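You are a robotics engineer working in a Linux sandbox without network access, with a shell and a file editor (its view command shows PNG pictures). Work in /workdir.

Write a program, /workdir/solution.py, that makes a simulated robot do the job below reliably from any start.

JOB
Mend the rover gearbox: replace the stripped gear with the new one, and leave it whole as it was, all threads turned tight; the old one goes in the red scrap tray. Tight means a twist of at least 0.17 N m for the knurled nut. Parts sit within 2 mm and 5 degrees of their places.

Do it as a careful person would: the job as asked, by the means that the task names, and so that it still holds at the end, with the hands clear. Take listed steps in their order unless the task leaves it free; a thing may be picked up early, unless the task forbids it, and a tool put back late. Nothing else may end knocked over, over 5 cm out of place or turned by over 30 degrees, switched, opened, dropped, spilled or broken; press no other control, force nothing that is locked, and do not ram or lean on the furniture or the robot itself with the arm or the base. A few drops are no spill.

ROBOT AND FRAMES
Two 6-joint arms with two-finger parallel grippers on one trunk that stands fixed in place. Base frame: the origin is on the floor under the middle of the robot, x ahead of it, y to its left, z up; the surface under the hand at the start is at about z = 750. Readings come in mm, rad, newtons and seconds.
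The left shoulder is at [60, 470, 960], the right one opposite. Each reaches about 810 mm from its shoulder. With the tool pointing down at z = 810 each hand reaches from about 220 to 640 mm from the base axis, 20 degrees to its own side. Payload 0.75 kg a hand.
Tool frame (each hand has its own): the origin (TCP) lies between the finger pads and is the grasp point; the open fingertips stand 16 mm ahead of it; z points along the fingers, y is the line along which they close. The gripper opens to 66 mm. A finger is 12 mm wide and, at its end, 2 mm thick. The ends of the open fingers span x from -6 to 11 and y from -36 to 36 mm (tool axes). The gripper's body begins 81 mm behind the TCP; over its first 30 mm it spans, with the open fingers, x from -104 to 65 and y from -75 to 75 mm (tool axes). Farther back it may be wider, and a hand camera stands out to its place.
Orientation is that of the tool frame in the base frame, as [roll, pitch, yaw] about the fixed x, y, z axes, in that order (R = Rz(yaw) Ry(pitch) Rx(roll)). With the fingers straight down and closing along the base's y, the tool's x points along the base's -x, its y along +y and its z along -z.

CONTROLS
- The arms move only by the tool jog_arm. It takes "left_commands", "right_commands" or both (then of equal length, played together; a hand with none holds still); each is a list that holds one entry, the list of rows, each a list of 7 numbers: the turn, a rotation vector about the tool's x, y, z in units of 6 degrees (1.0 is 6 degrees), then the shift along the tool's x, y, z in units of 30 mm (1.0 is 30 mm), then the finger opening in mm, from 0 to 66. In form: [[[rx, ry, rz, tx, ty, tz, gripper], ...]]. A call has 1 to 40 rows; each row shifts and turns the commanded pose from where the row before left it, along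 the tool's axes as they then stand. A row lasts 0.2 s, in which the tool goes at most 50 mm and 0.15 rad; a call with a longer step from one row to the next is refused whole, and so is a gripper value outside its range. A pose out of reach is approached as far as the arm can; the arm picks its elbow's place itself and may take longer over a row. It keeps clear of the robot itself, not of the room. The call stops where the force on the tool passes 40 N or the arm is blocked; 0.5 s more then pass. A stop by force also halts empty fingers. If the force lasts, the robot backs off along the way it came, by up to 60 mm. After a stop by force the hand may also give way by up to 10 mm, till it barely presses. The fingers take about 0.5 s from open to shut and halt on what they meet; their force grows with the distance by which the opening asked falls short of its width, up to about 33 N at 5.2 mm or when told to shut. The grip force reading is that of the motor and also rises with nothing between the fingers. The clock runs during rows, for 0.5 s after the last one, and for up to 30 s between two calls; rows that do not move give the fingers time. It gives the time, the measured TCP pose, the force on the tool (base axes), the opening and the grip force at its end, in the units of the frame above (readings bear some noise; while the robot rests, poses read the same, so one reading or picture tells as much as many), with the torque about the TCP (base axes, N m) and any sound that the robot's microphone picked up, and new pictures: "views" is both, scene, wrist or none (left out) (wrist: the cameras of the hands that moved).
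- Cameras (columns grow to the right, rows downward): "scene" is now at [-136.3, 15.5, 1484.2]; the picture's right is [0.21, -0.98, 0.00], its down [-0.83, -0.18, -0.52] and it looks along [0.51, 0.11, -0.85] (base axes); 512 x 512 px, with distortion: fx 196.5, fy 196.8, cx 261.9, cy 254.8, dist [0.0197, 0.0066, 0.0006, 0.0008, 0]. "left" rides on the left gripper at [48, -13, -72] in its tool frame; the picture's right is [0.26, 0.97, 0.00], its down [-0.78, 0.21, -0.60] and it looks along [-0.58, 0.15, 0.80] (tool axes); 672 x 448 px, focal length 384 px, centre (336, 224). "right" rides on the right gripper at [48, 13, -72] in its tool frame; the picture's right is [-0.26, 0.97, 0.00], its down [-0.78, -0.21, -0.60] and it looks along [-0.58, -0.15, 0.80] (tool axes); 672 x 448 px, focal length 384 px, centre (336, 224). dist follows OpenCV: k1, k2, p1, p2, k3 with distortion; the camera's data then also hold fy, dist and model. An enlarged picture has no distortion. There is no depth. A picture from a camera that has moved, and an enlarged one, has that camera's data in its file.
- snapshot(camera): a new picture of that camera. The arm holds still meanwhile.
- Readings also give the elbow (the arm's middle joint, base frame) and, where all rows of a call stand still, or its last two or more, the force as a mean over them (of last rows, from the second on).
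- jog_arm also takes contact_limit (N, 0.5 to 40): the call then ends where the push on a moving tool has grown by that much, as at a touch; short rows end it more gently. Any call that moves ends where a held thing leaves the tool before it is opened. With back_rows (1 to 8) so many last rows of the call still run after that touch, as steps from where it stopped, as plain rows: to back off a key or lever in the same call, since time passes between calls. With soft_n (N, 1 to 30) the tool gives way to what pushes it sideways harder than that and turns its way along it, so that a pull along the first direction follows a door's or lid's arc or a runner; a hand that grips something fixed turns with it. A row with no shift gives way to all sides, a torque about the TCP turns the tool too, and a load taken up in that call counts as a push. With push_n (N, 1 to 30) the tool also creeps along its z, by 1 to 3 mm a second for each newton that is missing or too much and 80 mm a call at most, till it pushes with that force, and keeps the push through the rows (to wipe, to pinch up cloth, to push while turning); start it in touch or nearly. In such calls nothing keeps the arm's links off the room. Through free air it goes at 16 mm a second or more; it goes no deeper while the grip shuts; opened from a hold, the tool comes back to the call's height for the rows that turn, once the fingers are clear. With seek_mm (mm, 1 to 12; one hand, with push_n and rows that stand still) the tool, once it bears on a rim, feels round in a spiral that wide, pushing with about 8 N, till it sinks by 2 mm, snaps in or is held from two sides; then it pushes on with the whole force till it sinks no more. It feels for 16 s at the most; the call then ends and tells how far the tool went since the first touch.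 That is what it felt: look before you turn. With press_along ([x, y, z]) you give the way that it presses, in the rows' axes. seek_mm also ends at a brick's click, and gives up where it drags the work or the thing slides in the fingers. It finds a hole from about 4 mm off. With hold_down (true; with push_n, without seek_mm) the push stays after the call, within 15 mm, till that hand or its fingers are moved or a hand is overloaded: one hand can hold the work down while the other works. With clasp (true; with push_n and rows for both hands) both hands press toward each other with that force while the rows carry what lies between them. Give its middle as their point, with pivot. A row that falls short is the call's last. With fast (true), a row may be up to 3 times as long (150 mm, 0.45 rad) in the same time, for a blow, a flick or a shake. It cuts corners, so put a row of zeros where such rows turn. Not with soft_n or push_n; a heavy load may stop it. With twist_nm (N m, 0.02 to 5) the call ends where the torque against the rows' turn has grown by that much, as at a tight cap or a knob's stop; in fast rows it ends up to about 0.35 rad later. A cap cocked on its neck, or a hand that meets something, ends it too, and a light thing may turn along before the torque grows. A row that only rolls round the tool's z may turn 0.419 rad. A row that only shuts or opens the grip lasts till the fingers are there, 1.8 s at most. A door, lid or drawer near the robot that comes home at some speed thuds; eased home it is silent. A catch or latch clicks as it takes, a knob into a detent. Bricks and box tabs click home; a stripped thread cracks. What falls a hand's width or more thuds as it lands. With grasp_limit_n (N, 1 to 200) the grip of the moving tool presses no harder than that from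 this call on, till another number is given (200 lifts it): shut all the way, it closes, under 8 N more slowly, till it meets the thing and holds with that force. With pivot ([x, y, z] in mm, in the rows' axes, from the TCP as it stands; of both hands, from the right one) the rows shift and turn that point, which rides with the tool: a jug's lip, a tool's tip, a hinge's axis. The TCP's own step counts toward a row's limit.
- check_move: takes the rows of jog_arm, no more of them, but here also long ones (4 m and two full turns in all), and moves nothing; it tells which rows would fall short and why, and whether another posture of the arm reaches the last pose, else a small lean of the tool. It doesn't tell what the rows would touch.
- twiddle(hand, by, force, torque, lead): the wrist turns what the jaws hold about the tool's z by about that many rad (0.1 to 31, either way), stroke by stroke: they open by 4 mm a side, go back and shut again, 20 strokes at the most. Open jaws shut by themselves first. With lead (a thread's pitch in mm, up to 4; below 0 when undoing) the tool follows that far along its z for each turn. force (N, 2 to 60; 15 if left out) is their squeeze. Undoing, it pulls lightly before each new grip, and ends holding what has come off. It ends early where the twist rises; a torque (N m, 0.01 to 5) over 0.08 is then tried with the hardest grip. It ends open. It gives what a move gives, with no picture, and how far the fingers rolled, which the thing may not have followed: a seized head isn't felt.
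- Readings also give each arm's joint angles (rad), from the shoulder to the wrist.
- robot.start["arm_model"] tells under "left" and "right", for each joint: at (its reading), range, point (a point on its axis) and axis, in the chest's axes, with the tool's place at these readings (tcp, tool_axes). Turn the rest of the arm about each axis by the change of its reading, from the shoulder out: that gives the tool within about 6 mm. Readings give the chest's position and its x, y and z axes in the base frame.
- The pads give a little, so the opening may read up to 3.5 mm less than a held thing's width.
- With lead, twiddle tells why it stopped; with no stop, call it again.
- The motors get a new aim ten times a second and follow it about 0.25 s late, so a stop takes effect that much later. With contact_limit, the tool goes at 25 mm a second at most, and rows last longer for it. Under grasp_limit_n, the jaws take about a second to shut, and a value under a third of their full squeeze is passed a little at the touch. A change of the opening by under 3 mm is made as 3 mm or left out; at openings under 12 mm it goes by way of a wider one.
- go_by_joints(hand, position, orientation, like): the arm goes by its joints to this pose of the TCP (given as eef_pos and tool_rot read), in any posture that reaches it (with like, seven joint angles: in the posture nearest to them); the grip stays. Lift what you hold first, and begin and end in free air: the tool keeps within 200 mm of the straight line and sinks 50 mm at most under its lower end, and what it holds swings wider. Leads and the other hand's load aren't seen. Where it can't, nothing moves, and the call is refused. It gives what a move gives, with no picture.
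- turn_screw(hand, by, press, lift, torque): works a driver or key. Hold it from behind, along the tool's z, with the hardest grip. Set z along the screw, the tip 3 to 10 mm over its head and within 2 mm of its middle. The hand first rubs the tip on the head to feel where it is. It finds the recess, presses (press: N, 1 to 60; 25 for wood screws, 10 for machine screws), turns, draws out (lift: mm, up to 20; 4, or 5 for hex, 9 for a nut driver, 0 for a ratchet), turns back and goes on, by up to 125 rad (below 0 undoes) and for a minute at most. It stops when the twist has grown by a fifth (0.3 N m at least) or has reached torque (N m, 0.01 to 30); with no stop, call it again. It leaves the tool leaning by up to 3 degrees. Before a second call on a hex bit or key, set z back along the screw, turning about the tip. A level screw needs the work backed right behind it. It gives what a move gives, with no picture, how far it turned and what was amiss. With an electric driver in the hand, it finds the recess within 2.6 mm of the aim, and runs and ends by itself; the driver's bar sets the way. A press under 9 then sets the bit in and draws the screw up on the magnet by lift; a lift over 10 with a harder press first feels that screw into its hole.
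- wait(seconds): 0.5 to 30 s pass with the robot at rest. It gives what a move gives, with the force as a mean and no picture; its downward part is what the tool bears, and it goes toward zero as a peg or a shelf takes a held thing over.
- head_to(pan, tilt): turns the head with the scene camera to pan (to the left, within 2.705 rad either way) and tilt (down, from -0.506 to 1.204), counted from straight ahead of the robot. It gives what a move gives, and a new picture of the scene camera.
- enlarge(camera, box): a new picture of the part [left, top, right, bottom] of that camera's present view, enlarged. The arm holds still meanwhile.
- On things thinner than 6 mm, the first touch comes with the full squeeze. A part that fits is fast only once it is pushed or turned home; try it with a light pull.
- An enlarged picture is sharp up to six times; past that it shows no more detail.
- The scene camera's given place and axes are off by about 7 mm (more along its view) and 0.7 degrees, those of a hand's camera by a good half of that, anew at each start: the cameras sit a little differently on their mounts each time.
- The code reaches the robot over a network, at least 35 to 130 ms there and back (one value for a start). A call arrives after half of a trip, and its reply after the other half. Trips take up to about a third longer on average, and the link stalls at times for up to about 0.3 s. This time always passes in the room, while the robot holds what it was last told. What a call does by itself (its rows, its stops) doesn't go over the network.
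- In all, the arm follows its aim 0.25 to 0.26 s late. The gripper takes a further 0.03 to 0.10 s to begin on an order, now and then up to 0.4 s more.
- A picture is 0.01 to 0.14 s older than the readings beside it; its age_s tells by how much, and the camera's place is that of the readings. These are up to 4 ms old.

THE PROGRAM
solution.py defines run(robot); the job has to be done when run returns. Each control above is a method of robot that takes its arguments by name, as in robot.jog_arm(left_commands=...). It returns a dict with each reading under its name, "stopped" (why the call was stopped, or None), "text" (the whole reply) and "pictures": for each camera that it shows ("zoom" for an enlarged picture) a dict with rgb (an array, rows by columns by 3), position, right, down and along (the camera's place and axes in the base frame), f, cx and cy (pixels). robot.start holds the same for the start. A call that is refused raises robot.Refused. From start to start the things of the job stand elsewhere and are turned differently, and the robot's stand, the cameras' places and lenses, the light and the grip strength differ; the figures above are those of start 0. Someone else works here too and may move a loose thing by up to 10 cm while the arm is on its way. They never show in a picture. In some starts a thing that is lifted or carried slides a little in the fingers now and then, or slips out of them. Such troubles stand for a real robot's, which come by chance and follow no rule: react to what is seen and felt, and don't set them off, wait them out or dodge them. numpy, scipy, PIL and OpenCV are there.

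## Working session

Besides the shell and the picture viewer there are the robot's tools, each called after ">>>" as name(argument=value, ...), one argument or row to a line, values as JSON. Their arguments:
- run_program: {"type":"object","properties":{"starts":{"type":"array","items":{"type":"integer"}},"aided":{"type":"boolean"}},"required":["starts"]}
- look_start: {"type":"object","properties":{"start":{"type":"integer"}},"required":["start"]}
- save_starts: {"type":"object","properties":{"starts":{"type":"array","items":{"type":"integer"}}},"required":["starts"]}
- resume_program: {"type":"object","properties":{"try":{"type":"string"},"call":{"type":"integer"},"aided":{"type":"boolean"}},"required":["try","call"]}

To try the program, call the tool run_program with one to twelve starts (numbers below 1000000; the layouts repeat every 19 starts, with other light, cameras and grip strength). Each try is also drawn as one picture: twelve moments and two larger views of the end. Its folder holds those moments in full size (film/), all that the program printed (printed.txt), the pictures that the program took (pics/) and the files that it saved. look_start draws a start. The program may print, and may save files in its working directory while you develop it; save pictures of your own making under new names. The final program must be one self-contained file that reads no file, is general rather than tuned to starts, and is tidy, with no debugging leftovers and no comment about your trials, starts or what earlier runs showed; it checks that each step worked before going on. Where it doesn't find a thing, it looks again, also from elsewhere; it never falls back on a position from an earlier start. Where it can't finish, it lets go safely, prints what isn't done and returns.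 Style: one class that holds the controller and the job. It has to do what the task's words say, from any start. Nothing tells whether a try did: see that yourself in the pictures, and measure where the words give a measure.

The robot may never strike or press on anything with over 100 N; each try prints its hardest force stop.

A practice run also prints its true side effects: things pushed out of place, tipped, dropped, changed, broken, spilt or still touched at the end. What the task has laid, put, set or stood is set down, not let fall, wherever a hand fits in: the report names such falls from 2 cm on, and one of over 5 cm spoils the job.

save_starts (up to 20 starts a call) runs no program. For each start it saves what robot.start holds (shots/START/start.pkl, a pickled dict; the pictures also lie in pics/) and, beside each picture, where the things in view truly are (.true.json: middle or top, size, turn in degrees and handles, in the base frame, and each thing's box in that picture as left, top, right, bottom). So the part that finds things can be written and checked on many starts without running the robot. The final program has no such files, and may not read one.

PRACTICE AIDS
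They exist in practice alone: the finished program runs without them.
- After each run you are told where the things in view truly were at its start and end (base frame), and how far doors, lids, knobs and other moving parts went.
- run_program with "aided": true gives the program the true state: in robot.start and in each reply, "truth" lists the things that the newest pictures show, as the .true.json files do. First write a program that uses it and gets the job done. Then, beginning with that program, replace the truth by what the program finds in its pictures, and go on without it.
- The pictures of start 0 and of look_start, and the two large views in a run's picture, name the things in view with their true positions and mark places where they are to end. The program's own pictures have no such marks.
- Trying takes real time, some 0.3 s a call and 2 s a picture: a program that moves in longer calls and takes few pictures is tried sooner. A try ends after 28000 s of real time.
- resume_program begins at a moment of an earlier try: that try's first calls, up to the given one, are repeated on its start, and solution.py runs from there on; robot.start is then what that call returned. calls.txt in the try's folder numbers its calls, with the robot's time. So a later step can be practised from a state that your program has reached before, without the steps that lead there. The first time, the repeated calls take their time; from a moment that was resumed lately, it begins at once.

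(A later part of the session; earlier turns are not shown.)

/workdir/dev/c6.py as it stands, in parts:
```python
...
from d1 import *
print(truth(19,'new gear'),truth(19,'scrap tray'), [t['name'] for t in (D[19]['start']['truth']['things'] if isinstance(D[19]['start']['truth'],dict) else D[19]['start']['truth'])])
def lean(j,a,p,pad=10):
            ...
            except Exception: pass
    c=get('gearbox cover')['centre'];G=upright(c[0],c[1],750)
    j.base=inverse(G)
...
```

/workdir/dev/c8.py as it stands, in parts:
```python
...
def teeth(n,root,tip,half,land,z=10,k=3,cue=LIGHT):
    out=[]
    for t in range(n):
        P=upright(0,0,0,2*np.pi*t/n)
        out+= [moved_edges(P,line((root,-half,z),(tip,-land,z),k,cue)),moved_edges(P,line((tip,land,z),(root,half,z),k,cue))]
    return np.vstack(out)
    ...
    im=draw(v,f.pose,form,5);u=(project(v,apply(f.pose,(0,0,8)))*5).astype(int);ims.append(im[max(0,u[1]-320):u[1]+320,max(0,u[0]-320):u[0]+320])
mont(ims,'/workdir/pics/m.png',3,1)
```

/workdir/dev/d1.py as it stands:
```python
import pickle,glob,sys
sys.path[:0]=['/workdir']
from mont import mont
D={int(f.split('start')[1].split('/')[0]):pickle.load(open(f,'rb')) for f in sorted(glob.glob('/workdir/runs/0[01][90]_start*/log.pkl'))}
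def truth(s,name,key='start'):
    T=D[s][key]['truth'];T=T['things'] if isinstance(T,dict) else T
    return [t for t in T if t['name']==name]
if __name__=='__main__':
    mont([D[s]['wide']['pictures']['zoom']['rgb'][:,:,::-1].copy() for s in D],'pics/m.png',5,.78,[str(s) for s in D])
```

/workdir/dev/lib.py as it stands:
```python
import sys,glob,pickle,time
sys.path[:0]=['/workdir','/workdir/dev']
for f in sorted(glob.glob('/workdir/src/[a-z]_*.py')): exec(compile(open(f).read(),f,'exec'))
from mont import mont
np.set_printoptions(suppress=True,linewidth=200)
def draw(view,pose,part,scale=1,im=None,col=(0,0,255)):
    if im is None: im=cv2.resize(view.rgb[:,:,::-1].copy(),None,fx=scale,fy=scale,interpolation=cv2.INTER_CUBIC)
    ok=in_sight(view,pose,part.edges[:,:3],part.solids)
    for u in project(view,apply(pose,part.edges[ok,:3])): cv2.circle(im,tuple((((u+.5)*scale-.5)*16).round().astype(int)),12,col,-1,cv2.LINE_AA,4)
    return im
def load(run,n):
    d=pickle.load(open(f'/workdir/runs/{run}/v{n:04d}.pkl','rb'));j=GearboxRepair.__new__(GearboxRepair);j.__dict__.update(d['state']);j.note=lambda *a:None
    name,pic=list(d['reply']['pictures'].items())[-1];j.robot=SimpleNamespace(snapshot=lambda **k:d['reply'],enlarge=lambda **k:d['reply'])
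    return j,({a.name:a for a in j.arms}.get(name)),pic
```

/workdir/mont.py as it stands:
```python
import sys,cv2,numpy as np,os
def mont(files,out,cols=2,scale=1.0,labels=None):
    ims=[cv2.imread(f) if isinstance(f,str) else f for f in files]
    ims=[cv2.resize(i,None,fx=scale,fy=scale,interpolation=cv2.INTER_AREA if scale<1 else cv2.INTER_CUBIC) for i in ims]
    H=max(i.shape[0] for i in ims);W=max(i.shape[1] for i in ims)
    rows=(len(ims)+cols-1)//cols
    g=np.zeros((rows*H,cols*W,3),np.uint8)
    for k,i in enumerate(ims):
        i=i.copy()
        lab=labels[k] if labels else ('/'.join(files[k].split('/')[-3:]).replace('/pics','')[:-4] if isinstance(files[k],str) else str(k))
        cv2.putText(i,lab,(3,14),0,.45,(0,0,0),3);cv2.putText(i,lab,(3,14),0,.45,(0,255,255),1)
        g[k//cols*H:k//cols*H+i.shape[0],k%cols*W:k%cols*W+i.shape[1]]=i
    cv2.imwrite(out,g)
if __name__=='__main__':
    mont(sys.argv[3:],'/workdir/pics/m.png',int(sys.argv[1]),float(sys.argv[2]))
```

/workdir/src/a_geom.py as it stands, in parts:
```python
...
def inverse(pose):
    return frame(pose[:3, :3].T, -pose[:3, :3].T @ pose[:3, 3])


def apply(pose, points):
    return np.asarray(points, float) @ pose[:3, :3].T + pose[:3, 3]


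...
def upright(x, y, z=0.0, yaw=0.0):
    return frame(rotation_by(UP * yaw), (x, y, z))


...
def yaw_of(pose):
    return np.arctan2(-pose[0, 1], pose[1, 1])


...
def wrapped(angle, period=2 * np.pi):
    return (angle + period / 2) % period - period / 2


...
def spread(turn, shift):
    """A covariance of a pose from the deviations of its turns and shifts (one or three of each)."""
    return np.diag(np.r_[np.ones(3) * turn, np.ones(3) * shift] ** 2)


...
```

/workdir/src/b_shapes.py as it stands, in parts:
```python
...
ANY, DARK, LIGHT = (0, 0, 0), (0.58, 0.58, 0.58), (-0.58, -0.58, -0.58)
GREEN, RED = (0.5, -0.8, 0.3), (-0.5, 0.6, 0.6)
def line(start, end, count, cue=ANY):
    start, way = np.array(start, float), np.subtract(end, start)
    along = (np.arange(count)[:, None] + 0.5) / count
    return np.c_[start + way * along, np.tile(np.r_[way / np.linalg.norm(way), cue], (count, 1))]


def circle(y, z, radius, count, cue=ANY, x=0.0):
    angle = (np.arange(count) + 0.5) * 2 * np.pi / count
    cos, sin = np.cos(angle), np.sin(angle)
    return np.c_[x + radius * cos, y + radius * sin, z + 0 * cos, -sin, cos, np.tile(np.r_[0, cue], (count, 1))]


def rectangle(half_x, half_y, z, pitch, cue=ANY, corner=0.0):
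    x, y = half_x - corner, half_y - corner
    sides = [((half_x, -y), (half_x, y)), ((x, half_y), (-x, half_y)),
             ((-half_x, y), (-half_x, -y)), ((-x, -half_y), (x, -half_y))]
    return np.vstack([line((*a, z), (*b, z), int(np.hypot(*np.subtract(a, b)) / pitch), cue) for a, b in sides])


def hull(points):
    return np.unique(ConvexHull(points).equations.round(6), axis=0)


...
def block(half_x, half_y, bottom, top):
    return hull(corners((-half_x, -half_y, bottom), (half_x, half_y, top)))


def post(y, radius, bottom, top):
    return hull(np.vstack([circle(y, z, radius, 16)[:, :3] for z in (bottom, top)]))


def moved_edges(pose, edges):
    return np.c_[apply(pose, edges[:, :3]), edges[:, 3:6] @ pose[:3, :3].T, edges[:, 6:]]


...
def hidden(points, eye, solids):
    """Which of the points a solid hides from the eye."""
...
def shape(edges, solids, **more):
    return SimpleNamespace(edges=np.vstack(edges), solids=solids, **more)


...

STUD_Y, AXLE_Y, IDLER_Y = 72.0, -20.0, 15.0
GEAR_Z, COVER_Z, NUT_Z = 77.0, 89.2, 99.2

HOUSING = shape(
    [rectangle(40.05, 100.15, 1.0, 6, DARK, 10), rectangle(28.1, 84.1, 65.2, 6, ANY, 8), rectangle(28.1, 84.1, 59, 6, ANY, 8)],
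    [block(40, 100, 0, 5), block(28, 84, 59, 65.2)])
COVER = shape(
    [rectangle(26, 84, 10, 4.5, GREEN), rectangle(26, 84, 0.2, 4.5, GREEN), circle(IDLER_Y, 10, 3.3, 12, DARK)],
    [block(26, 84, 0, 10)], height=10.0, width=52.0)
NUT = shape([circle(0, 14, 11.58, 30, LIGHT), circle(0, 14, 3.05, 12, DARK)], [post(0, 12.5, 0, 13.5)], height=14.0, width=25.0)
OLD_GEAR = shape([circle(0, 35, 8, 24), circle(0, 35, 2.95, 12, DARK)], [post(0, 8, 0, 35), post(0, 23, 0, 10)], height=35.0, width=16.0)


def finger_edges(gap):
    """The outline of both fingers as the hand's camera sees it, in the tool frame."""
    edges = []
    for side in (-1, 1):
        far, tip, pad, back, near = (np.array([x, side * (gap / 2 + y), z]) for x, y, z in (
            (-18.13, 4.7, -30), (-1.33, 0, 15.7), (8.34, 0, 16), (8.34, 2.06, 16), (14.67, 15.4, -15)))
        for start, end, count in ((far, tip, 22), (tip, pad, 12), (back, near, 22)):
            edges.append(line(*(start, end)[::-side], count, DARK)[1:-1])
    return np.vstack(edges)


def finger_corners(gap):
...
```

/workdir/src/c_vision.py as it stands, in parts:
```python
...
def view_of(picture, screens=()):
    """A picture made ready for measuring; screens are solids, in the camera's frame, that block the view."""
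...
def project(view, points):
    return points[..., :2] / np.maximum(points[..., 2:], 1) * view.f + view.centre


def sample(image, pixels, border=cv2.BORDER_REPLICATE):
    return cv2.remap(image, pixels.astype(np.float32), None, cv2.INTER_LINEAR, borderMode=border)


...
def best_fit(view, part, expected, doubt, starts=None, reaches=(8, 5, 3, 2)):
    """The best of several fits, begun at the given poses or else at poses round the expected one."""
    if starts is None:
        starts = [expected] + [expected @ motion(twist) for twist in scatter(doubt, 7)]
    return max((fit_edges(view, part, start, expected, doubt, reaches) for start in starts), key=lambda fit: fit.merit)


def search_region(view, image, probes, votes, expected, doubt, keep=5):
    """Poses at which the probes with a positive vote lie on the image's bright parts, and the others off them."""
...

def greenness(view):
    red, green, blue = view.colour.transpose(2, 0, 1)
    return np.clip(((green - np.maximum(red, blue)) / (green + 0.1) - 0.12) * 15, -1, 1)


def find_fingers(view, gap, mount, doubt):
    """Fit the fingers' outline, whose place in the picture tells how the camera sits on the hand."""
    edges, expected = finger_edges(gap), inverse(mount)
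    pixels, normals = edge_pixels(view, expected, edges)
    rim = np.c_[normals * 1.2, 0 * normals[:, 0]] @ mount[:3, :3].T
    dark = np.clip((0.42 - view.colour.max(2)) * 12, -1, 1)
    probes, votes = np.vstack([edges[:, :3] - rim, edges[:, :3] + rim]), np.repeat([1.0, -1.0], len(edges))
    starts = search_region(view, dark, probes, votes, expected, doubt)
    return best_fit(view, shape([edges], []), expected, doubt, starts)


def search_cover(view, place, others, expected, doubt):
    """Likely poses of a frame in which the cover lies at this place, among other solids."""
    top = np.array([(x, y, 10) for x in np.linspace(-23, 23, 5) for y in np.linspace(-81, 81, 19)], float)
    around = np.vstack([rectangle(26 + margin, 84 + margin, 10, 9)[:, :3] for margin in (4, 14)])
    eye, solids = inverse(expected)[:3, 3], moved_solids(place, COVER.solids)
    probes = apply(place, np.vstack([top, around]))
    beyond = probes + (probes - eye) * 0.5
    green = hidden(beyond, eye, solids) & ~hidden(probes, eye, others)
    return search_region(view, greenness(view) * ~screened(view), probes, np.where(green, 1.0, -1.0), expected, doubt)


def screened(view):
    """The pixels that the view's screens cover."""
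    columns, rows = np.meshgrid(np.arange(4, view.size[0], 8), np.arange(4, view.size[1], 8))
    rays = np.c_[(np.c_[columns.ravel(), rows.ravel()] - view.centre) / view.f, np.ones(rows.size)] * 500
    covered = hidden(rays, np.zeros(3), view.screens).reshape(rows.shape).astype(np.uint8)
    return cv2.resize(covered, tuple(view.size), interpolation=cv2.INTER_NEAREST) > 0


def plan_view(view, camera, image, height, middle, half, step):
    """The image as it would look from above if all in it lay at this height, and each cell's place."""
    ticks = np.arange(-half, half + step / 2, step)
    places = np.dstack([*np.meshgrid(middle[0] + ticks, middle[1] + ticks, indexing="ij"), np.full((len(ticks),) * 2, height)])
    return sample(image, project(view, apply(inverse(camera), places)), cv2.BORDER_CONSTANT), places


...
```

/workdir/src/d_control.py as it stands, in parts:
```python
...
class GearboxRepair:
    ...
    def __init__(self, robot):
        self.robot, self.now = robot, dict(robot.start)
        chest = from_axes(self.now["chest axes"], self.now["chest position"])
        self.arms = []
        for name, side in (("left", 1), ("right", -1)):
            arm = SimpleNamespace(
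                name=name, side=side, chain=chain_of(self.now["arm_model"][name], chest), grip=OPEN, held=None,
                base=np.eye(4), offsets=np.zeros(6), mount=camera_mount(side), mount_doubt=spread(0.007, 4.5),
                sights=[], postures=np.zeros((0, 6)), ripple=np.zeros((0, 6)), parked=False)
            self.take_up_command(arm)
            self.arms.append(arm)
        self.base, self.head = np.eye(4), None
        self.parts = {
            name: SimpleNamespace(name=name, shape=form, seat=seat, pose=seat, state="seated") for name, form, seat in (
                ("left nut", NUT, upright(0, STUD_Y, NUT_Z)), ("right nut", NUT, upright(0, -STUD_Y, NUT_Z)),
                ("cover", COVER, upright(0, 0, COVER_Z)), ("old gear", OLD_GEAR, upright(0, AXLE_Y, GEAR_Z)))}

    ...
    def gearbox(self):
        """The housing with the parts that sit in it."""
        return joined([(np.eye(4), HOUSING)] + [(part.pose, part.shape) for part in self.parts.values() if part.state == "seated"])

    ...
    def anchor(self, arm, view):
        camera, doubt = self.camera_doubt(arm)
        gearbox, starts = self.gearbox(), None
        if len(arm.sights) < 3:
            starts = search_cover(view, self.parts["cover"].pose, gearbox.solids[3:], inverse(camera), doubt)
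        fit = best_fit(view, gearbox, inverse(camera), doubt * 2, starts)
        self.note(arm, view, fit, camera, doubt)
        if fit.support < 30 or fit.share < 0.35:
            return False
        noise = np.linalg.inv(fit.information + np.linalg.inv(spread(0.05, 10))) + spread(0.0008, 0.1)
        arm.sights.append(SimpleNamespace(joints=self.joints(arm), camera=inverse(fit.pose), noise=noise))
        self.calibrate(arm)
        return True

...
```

```bash
cd /workdir && cp -r src src_old1 && python3 - <<'E'
s=open('src/b_shapes.py').read()
a=s.index('STUD_Y, AXLE_Y');b=s.index('def finger_edges')
s=s[:a]+'''STUD_Y, AXLE_Y, IDLER_Y = 72.0, -20.0, 15.0
GEAR_Z, COVER_Z, NUT_Z = 77.0, 89.2, 99.2
TOOTH = 2 * np.pi / 24

HOUSING = shape(
    [rectangle(40.05, 100.15, 1.0, 6, DARK, 10), rectangle(28.1, 84.1, 65.2, 6, ANY, 8), rectangle(28.1, 84.1, 59, 6, ANY, 8)],
    [block(40, 100, 0, 5), block(28, 84, 59, 65.2), block(20, 70, 5, 59), post(IDLER_Y, 21, 66, 77),
     post(STUD_Y, 7, 65, 89), post(-STUD_Y, 7, 65, 89)])
TRAY = shape([rectangle(60, 50, 30, 5, RED), rectangle(60, 50, 0.3, 5, RED)], [block(60, 50, 0, 30)],
             half=(60, 50), height=30.0, period=np.pi)

# A part is held across its width, with the pads at the height "grip" and its axis at the tool's x = "pad".
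# It looks the same after a turn by "period", and meets its pins when it is "entry" above its seat.
COVER = shape(
    [rectangle(26, 84, 10, 4.5, GREEN), rectangle(26, 84, 0.2, 4.5, GREEN), circle(IDLER_Y, 10, 3.45, 12, DARK),
     circle(AXLE_Y, 10, 8.4, 24), circle(STUD_Y, 10, 3.3, 10, DARK), circle(-STUD_Y, 10, 3.3, 10, DARK)],
    [block(26, 84, 0, 10)], half=(26, 84), height=10.0, width=52.0, grip=7.5, pad=3.5, period=2 * np.pi, entry=23.0)
NUT = shape([circle(0, 14, 11.55, 36), circle(0, 14, 3.28, 14)], [post(0, 12.5, 0, 13.2)],
            height=14.0, width=25.0, grip=8.5, pad=0.0, period=TOOTH, entry=7.5)
GEAR = shape([circle(0, 35, 7.45, 24), circle(0, 35, 3.1, 14, DARK), teeth(24, 21.6, 25.6, 10)],
             [post(0, 8, 0, 34.4), post(0, 25, 0, 9.5)], height=35.0, width=16.0, grip=27.0, pad=2.5, period=TOOTH, entry=30.0)


'''+s[b:]
s=s.replace('''def hull(points):''','''def teeth(count, root, tip, z):
    flanks = np.vstack([line((root, -1.85, z), (tip, -0.25, z), 2), line((tip, 0.25, z), (root, 1.85, z), 2)])
    return np.vstack([moved_edges(upright(0, 0, 0, 2 * np.pi * k / count), flanks) for k in range(count)])


def hull(points):''')
open('src/b_shapes.py','w').write(s)
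s=open('dev/lib.py').read()
s=s.replace("for f in sorted(glob.glob('/workdir/src/[a-z]_*.py')): exec(compile(open(f).read(),f,'exec'))","open('/workdir/dev/_all.py','w').write(''.join(open(f).read() for f in sorted(glob.glob('/workdir/src/[a-z]_*.py'))));exec(compile(open('/workdir/dev/_all.py').read(),'/workdir/dev/_all.py','exec'))")
open('dev/lib.py','w').write(s)
s=open('src/c_vision.py').read()
a=s.index('def search_cover');b=s.index('def screened')
s=s[:a]+'''def search_slab(view, form, expected, doubt, others=()):
    """Likely poses of the cover or the tray, from its colour; other solids may stand on it."""
    (x, y), z = form.half, form.height
    top = np.array([(a, b, z) for a in np.linspace(3 - x, x - 3, int(x / 5)) for b in np.linspace(3 - y, y - 3, int(y / 4.5))])
    probes = np.vstack([top] + [rectangle(x + margin, y + margin, z, 9)[:, :3] for margin in (4, 14)])
    eye = inverse(expected)[:3, 3]
    coloured = hidden(probes + (probes - eye) * 0.5, eye, form.solids) & ~hidden(probes, eye, others)
    return search_region(view, colouring(view, form) * ~screened(view), probes, np.where(coloured, 1.0, -1.0), expected, doubt)


'''+s[b:]
a=s.index('def greenness');b=s.index('def find_fingers')
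s=s[:a]+'''def colouring(view, form):
    """From -1 to 1, how far each pixel has the green of the cover or the red of the tray."""
    red, green, blue = view.colour.transpose(2, 0, 1)
    own, other, least = (green, red, 0.12) if form is COVER else (red, green, 0.3)
    return np.clip(((own - np.maximum(other, blue)) / (own + 0.1) - least) * 15, -1, 1)


'''+s[b:]
a=s.index('def plan_view')
s=s[:a]+'''def plan_view(view, image, height, middle, half, step):
    """The image as it would look from above if all in it lay at this height, and each cell's place."""
    ticks = np.arange(-half, half + step / 2, step)
    places = np.dstack([*np.meshgrid(middle[0] + ticks, middle[1] + ticks, indexing="ij"), np.full((len(ticks),) * 2, height)])
    return sample(image, project(view, apply(inverse(view.camera), places)), cv2.BORDER_CONSTANT), places


def patches(view, form, level, middle, half):
    """Rough poses of the patches that have the colour and about the size of the cover or the tray, best first."""
    plan, places = plan_view(view, colouring(view, form), level + form.height * 0.7, middle, half, 2.0)
    solid = cv2.morphologyEx((plan > 0).astype(np.uint8), cv2.MORPH_OPEN, np.ones((4, 4)))
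    found = []
    for outline in cv2.findContours(solid, cv2.RETR_EXTERNAL, cv2.CHAIN_APPROX_SIMPLE)[0]:
        (x, y), sides, angle = cv2.minAreaRect(places[outline[:, 0, 1], outline[:, 0, 0], :2].astype(np.float32))
        for turn in (0, 1):
            misfit = np.abs(np.log((np.roll(sides, turn) + 1) / 2.1 / form.half)).sum()
            if misfit < 0.9:
                found.append((misfit, upright(x, y, level, np.radians(angle) + turn * np.pi / 2)))
    return [pose for _, pose in sorted(found, key=lambda entry: entry[0])]


def bores(view, form, level, middle, half, count=10):
    """Rough poses of an upright nut or gear: the places that look most like a dark bore in a light face."""
    plan, places = plan_view(view, view.colour.min(2) * ~screened(view), level + form.height, middle, half, 1.0)
    plan = cv2.GaussianBlur(plan, (0, 0), 0.9)
    ring = np.zeros((13, 13), np.uint8)
    cv2.circle(ring, (6, 6), 6, 1)
    contrast = cv2.erode(plan, ring) - cv2.blur(plan, (3, 3))
    peaks = np.argwhere((contrast == cv2.dilate(contrast, np.ones((9, 9)))) & (contrast > 0.06))
    peaks = peaks[np.argsort(-contrast[tuple(peaks.T)])[:count]]
    return [upright(*places[row, column, :2], level) for row, column in peaks]


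def elbow_room(view, middle, half, step):
    """For places on the table, how far it is to the nearest spot that is not bare table."""
    grey = view.colour.mean(2)
    marked = np.abs(cv2.GaussianBlur(grey, (0, 0), 0.6) - cv2.GaussianBlur(grey, (0, 0), 3)) > 0.035
    bare = ~marked & (view.colour.min(2) > 0.6) & (np.ptp(view.colour, axis=2) < 0.12)
    plan, places = plan_view(view, bare.astype(np.float32), 0, middle, half, step)
    return cv2.distanceTransform(np.pad((plan > 0.9).astype(np.uint8), 1), cv2.DIST_L2, 5)[1:-1, 1:-1] * step, places
'''
open('src/c_vision.py','w').write(s)
s=open('src/d_control.py').read()
s=s.replace('OLD_GEAR','GEAR').replace('search_cover(view, self.parts["cover"].pose, gearbox.solids[3:], inverse(camera), doubt)','None')
open('src/d_control.py','w').write(s)
E
cat > dev/c11.py <<'E'
from lib import *
from d1 import *
ims=[]
for s in D:
    def get(n):
        for k in ('start','head','wide','near','park','park2'):
            try:
                t=truth(s,n,k)
                if t: return t[0]
            except Exception: pass
    c=get('gearbox cover')['centre'];base=inverse(upright(c[0],c[1],750))
    v=view_of(D[s]['wide']['pictures']['zoom']);v.camera=base@v.camera
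    g=apply(base,get('new gear')['centre']);t=apply(base,get('scrap tray')['centre'])
    out=[];t0=time.time()
    for P in bores(v,GEAR,0,(-50,0),330):
        e=inverse(v.camera)@P
        f=best_fit(v,GEAR,e,spread((.01,.01,.1),(2,2,4)),[e@upright(0,0,0,y*TOOTH/3) for y in range(3)],(3,2,2))
        out.append((round(f.share,2),round(f.support),'*' if np.linalg.norm(P[:2,3]-g[:2])<25 else P[:2,3].round().tolist()))
    print(s,out,round(time.time()-t0,1))
    out=[]
    for P in patches(v,TRAY,0,(-50,0),330):
        e=inverse(v.camera)@P;d=spread((.01,.01,.15),(10,10,4))
        f=best_fit(v,TRAY,e,d,search_slab(v,TRAY,e,d));Q=v.camera@f.pose
        out.append((round(f.share,2),round(f.support),(Q[:2,3]-t[:2]).round().tolist(),round(np.degrees(wrapped(yaw_of(Q)-np.radians(get('scrap tray')['yaw']),np.pi)))))
    print('    tray',out,round(time.time()-t0,1))
    room,pl=elbow_room(v,(-50,0),330,3)
    im=plan_view(v,v.rgb,0,(-50,0),330,3)[0][:,:,::-1].copy();im[room==0]//=2;im[room>45,0]=0
    ims.append(im[::-1,::-1].copy())
mont(ims,'/workdir/pics/m.png',5,1.7,[str(s) for s in D])
E
cd dev && python3 c11.py 2>&1 | sed 's/np.float64//g'
```

```text
19 [((0.18), 22, [73.0, 90.0]), ((0.19), 24, [73.0, -72.0]), ((0.24), 30, [72.0, -13.0]), ((0.49), 62, '*'), ((0.18), 23, [60.0, 23.0]), ((0.12), 15, [85.0, -82.0]), ((0.25), 30, [201.0, 0.0]), ((0.24), 30, [197.0, -103.0]), ((0.22), 27, [229.0, 211.0]), ((0.16), 21, [-86.0, -233.0])] 0.2
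    tray [((0.36), 47, [8.0, -2.0], 1), ((0.29), 39, [13.0, -11.0], -89)] 0.6
20 [((0.22), 28, [63.0, -70.0]), ((0.19), 23, [63.0, 91.0]), ((0.42), 57, '*'), ((0.24), 30, [62.0, -12.0]), ((0.21), 26, [51.0, 25.0]), ((0.28), 35, [196.0, 26.0]), ((0.28), 35, [198.0, -76.0]), ((0.24), 30, [198.0, 233.0]), ((0.28), 35, [215.0, 299.0]), ((0.15), 19, [76.0, -79.0])] 0.1
    tray [((0.36), 47, [4.0, 5.0], 0), ((0.11), 15, [1.0, 4.0], 76)] 0.5
21 [((0.2), 25, [65.0, -84.0]), ((0.16), 20, [64.0, 76.0]), ((0.54), 69, '*'), ((0.24), 30, [64.0, -26.0]), ((0.21), 26, [50.0, 11.0]), ((0.25), 31, [152.0, -146.0]), ((0.17), 21, [280.0, 327.0]), ((0.25), 31, [150.0, -247.0]), ((0.28), 35, [178.0, 59.0]), ((0.16), 19, [249.0, -252.0])] 0.1
    tray [((0.47), 62, [-8.0, -8.0], 1), ((0.18), 24, [-1.0, -16.0], -86)] 0.5
22 [((0.19), 23, [71.0, 91.0]), ((0.22), 27, [72.0, -71.0]), ((0.62), 81, '*'), ((0.24), 30, [70.0, -12.0]), ((0.22), 28, [58.0, 24.0]), ((0.3), 37, [202.0, -169.0]), ((0.15), 18, [83.0, -81.0]), ((0.27), 33, [207.0, -66.0]), ((0.22), 27, [225.0, 141.0]), ((0.29), 36, [248.0, 206.0])] 0.1
    tray [((0.47), 62, [7.0, -1.0], -1), ((0.25), 33, [11.0, -15.0], 90)] 0.5
23 [((0.7), 94, '*'), ((0.16), 20, [62.0, 81.0]), ((0.2), 26, [61.0, -81.0]), ((0.24), 30, [60.0, -22.0]), ((0.17), 20, [279.0, -39.0]), ((0.2), 25, [278.0, 18.0]), ((0.18), 23, [50.0, 16.0]), ((0.17), 21, [279.0, 31.0]), ((0.17), 21, [280.0, -92.0]), ((0.12), 15, [280.0, -76.0])] 0.1
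    tray [((0.43), 56, [-1.0, -7.0], 0), ((0.26), 34, [9.0, -3.0], 89)] 0.5
24 [((0.21), 27, [66.0, -22.0]), ((0.18), 23, [67.0, -81.0]), ((0.17), 21, [66.0, 81.0]), ((0.58), 78, '*'), ((0.18), 23, [55.0, 15.0]), ((0.25), 31, [217.0, -115.0]), ((0.27), 33, [214.0, -218.0]), ((0.24), 30, [229.0, 92.0]), ((0.27), 33, [249.0, 156.0]), ((0.23), 29, [263.0, 159.0])] 0.1
    tray [((0.58), 66, [1.0, -5.0], 1), ((0.09), 12, [2.0, -7.0], 77)] 0.5
25 [((0.2), 24, [79.0, -68.0]), ((0.22), 28, [78.0, -8.0]), ((0.2), 24, [78.0, 96.0]), ((0.2), 25, [65.0, 28.0]), ((0.27), 34, [215.0, -209.0]), ((0.14), 17, [90.0, -78.0]), ((0.27), 33, [216.0, -105.0]), ((0.25), 31, [226.0, 104.0]), ((0.07), 9, [279.0, 327.0]), ((0.21), 26, [240.0, 107.0])] 0.1
    tray [((0.5), 66, [11.0, -2.0], 1), ((0.25), 33, [9.0, -15.0], -89)] 0.5
26 [((0.2), 25, [77.0, -64.0]), ((0.52), 66, '*'), ((0.19), 24, [78.0, 98.0]), ((0.25), 31, [76.0, -5.0]), ((0.25), 31, [63.0, 31.0]), ((0.06), 8, [279.0, 328.0]), ((0.27), 33, [183.0, -207.0]), ((0.27), 34, [193.0, -104.0]), ((0.15), 19, [88.0, -75.0]), ((0.26), 32, [244.0, 167.0])] 0.1
    tray [((0.5), 65, [8.0, 5.0], 0), ((0.29), 38, [10.0, -3.0], 90)] 0.5
27 [((0.17), 21, [82.0, 92.0]), ((0.17), 22, [84.0, -72.0]), ((0.22), 27, [83.0, -13.0]), ((0.37), 49, '*'), ((0.16), 20, [71.0, 25.0]), ((0.27), 34, [230.0, -77.0]), ((0.26), 33, [233.0, -181.0]), ((0.28), 34, [229.0, 132.0]), ((0.17), 21, [98.0, -80.0]), ((0.15), 19, [96.0, 98.0])] 0.1
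    tray [((0.48), 64, [22.0, 1.0], 1), ((0.11), 12, [21.0, 3.0], -77)] 0.5
28 [((0.53), 69, '*'), ((0.21), 27, [74.0, 109.0]), ((0.25), 31, [72.0, 5.0]), ((0.21), 26, [73.0, -54.0]), ((0.22), 27, [59.0, 39.0]), ((0.17), 21, [279.0, 19.0]), ((0.17), 21, [279.0, 33.0]), ((0.14), 17, [280.0, 10.0]), ((0.12), 15, [280.0, -2.0]), ((0.27), 34, [181.0, -10.0])] 0.1
    tray [((0.41), 55, [-7.0, 0.0], 0), ((0.08), 11, [-3.0, 5.0], -77)] 0.5
29 [((0.2), 25, [71.0, -75.0]), ((0.19), 24, [73.0, 86.0]), ((0.47), 62, '*'), ((0.23), 28, [71.0, -17.0]), ((0.26), 32, [58.0, 21.0]), ((0.27), 34, [195.0, -41.0]), ((0.24), 30, [186.0, -143.0]), ((0.16), 20, [83.0, -85.0]), ((0.28), 35, [246.0, 229.0]), ((0.26), 32, [222.0, 165.0])] 0.1
    tray [((0.42), 56, [-1.0, -0.0], 0), ((0.09), 11, [-5.0, 3.0], -78)] 0.5
30 [((0.2), 25, [72.0, -66.0]), ((0.21), 25, [72.0, 97.0]), ((0.62), 82, '*'), ((0.24), 30, [71.0, -7.0]), ((0.15), 19, [278.0, -138.0]), ((0.2), 24, [60.0, 29.0]), ((0.18), 22, [276.0, -15.0]), ((0.19), 23, [277.0, -27.0]), ((0.18), 23, [277.0, -36.0]), ((0.27), 34, [182.0, -147.0])] 0.2
    tray [((0.52), 68, [0.0, 3.0], 0), ((0.22), 29, [11.0, -6.0], 89)] 0.5
31 [((0.17), 21, [57.0, 74.0]), ((0.2), 25, [58.0, -85.0]), ((0.55), 69, '*'), ((0.21), 26, [57.0, -27.0]), ((0.19), 23, [277.0, -256.0]), ((0.18), 22, [46.0, 10.0]), ((0.16), 20, [280.0, 326.0]), ((0.23), 29, [184.0, -255.0]), ((0.24), 30, [174.0, -154.0]), ((0.17), 21, [280.0, -267.0])] 0.2
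    tray [((0.35), 46, [-3.0, -10.0], 0), ((0.29), 38, [4.0, -6.0], -90)] 0.5
32 [((0.19), 23, [66.0, -68.0]), ((0.17), 21, [66.0, 93.0]), ((0.52), 70, '*'), ((0.22), 27, [65.0, -10.0]), ((0.21), 26, [53.0, 26.0]), ((0.24), 30, [157.0, -151.0]), ((0.29), 36, [155.0, -253.0]), ((0.17), 21, [251.0, -254.0]), ((0.21), 27, [167.0, 54.0]), ((0.24), 30, [261.0, 59.0])] 0.1
    tray [((0.42), 55, [6.0, 0.0], 0), ((0.27), 36, [12.0, 4.0], 89)] 0.5
33 [((0.2), 24, [57.0, -70.0]), ((0.19), 23, [56.0, 92.0]), ((0.61), 80, '*'), ((0.21), 26, [55.0, -12.0]), ((0.21), 26, [43.0, 25.0]), ((0.26), 33, [141.0, -194.0]), ((0.28), 35, [147.0, -91.0]), ((0.28), 35, [252.0, -143.0]), ((0.22), 27, [251.0, -126.0]), ((0.21), 26, [257.0, 124.0])] 0.2
    tray [((0.39), 52, [-6.0, -2.0], 1), ((0.32), 42, [2.0, 0.0], -90)] 0.6
34 [((0.18), 22, [79.0, 92.0]), ((0.18), 22, [78.0, -69.0]), ((0.24), 29, [77.0, -11.0]), ((0.56), 72, '*'), ((0.27), 34, [64.0, 25.0]), ((0.26), 32, [203.0, -47.0]), ((0.15), 19, [88.0, -80.0]), ((0.26), 32, [218.0, -148.0]), ((0.22), 27, [278.0, 176.0]), ((0.25), 31, [178.0, 157.0])] 0.1
    tray [((0.39), 52, [7.0, 0.0], 0), ((0.09), 11, [3.0, 1.0], 77)] 0.5
35 [((0.19), 23, [88.0, 108.0]), ((0.19), 24, [85.0, -56.0]), ((0.48), 63, '*'), ((0.24), 30, [85.0, 4.0]), ((0.2), 24, [74.0, 40.0]), ((0.25), 31, [190.0, -179.0]), ((0.27), 33, [188.0, -75.0]), ((0.15), 19, [98.0, -66.0]), ((0.22), 27, [191.0, 134.0]), ((0.16), 20, [266.0, 160.0])] 0.1
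    tray [((0.51), 67, [15.0, 12.0], 0), ((0.1), 11, [14.0, 14.0], -78)] 0.5
36 [((0.41), 55, '*'), ((0.19), 23, [53.0, -70.0]), ((0.22), 28, [52.0, -11.0]), ((0.17), 22, [53.0, 92.0]), ((0.17), 21, [280.0, -199.0]), ((0.18), 23, [42.0, 27.0]), ((0.25), 31, [191.0, -93.0]), ((0.17), 21, [280.0, -146.0]), ((0.14), 18, [280.0, -183.0]), ((0.11), 13, [276.0, 330.0])] 0.2
    tray [((0.45), 60, [-7.0, 10.0], 0), ((0.08), 11, [-7.0, 13.0], 79)] 0.6
37 [((0.19), 23, [74.0, -75.0]), ((0.19), 24, [73.0, 85.0]), ((0.6), 76, '*'), ((0.25), 31, [72.0, -17.0]), ((0.27), 34, [59.0, 20.0]), ((0.18), 22, [277.0, -147.0]), ((0.16), 21, [277.0, -134.0]), ((0.24), 29, [174.0, -250.0]), ((0.25), 31, [177.0, -148.0]), ((0.15), 19, [276.0, -156.0])] 0.2
    tray [((0.48), 63, [-5.0, 4.0], -1), ((0.13), 15, [-1.0, -2.0], 76)] 0.6
```

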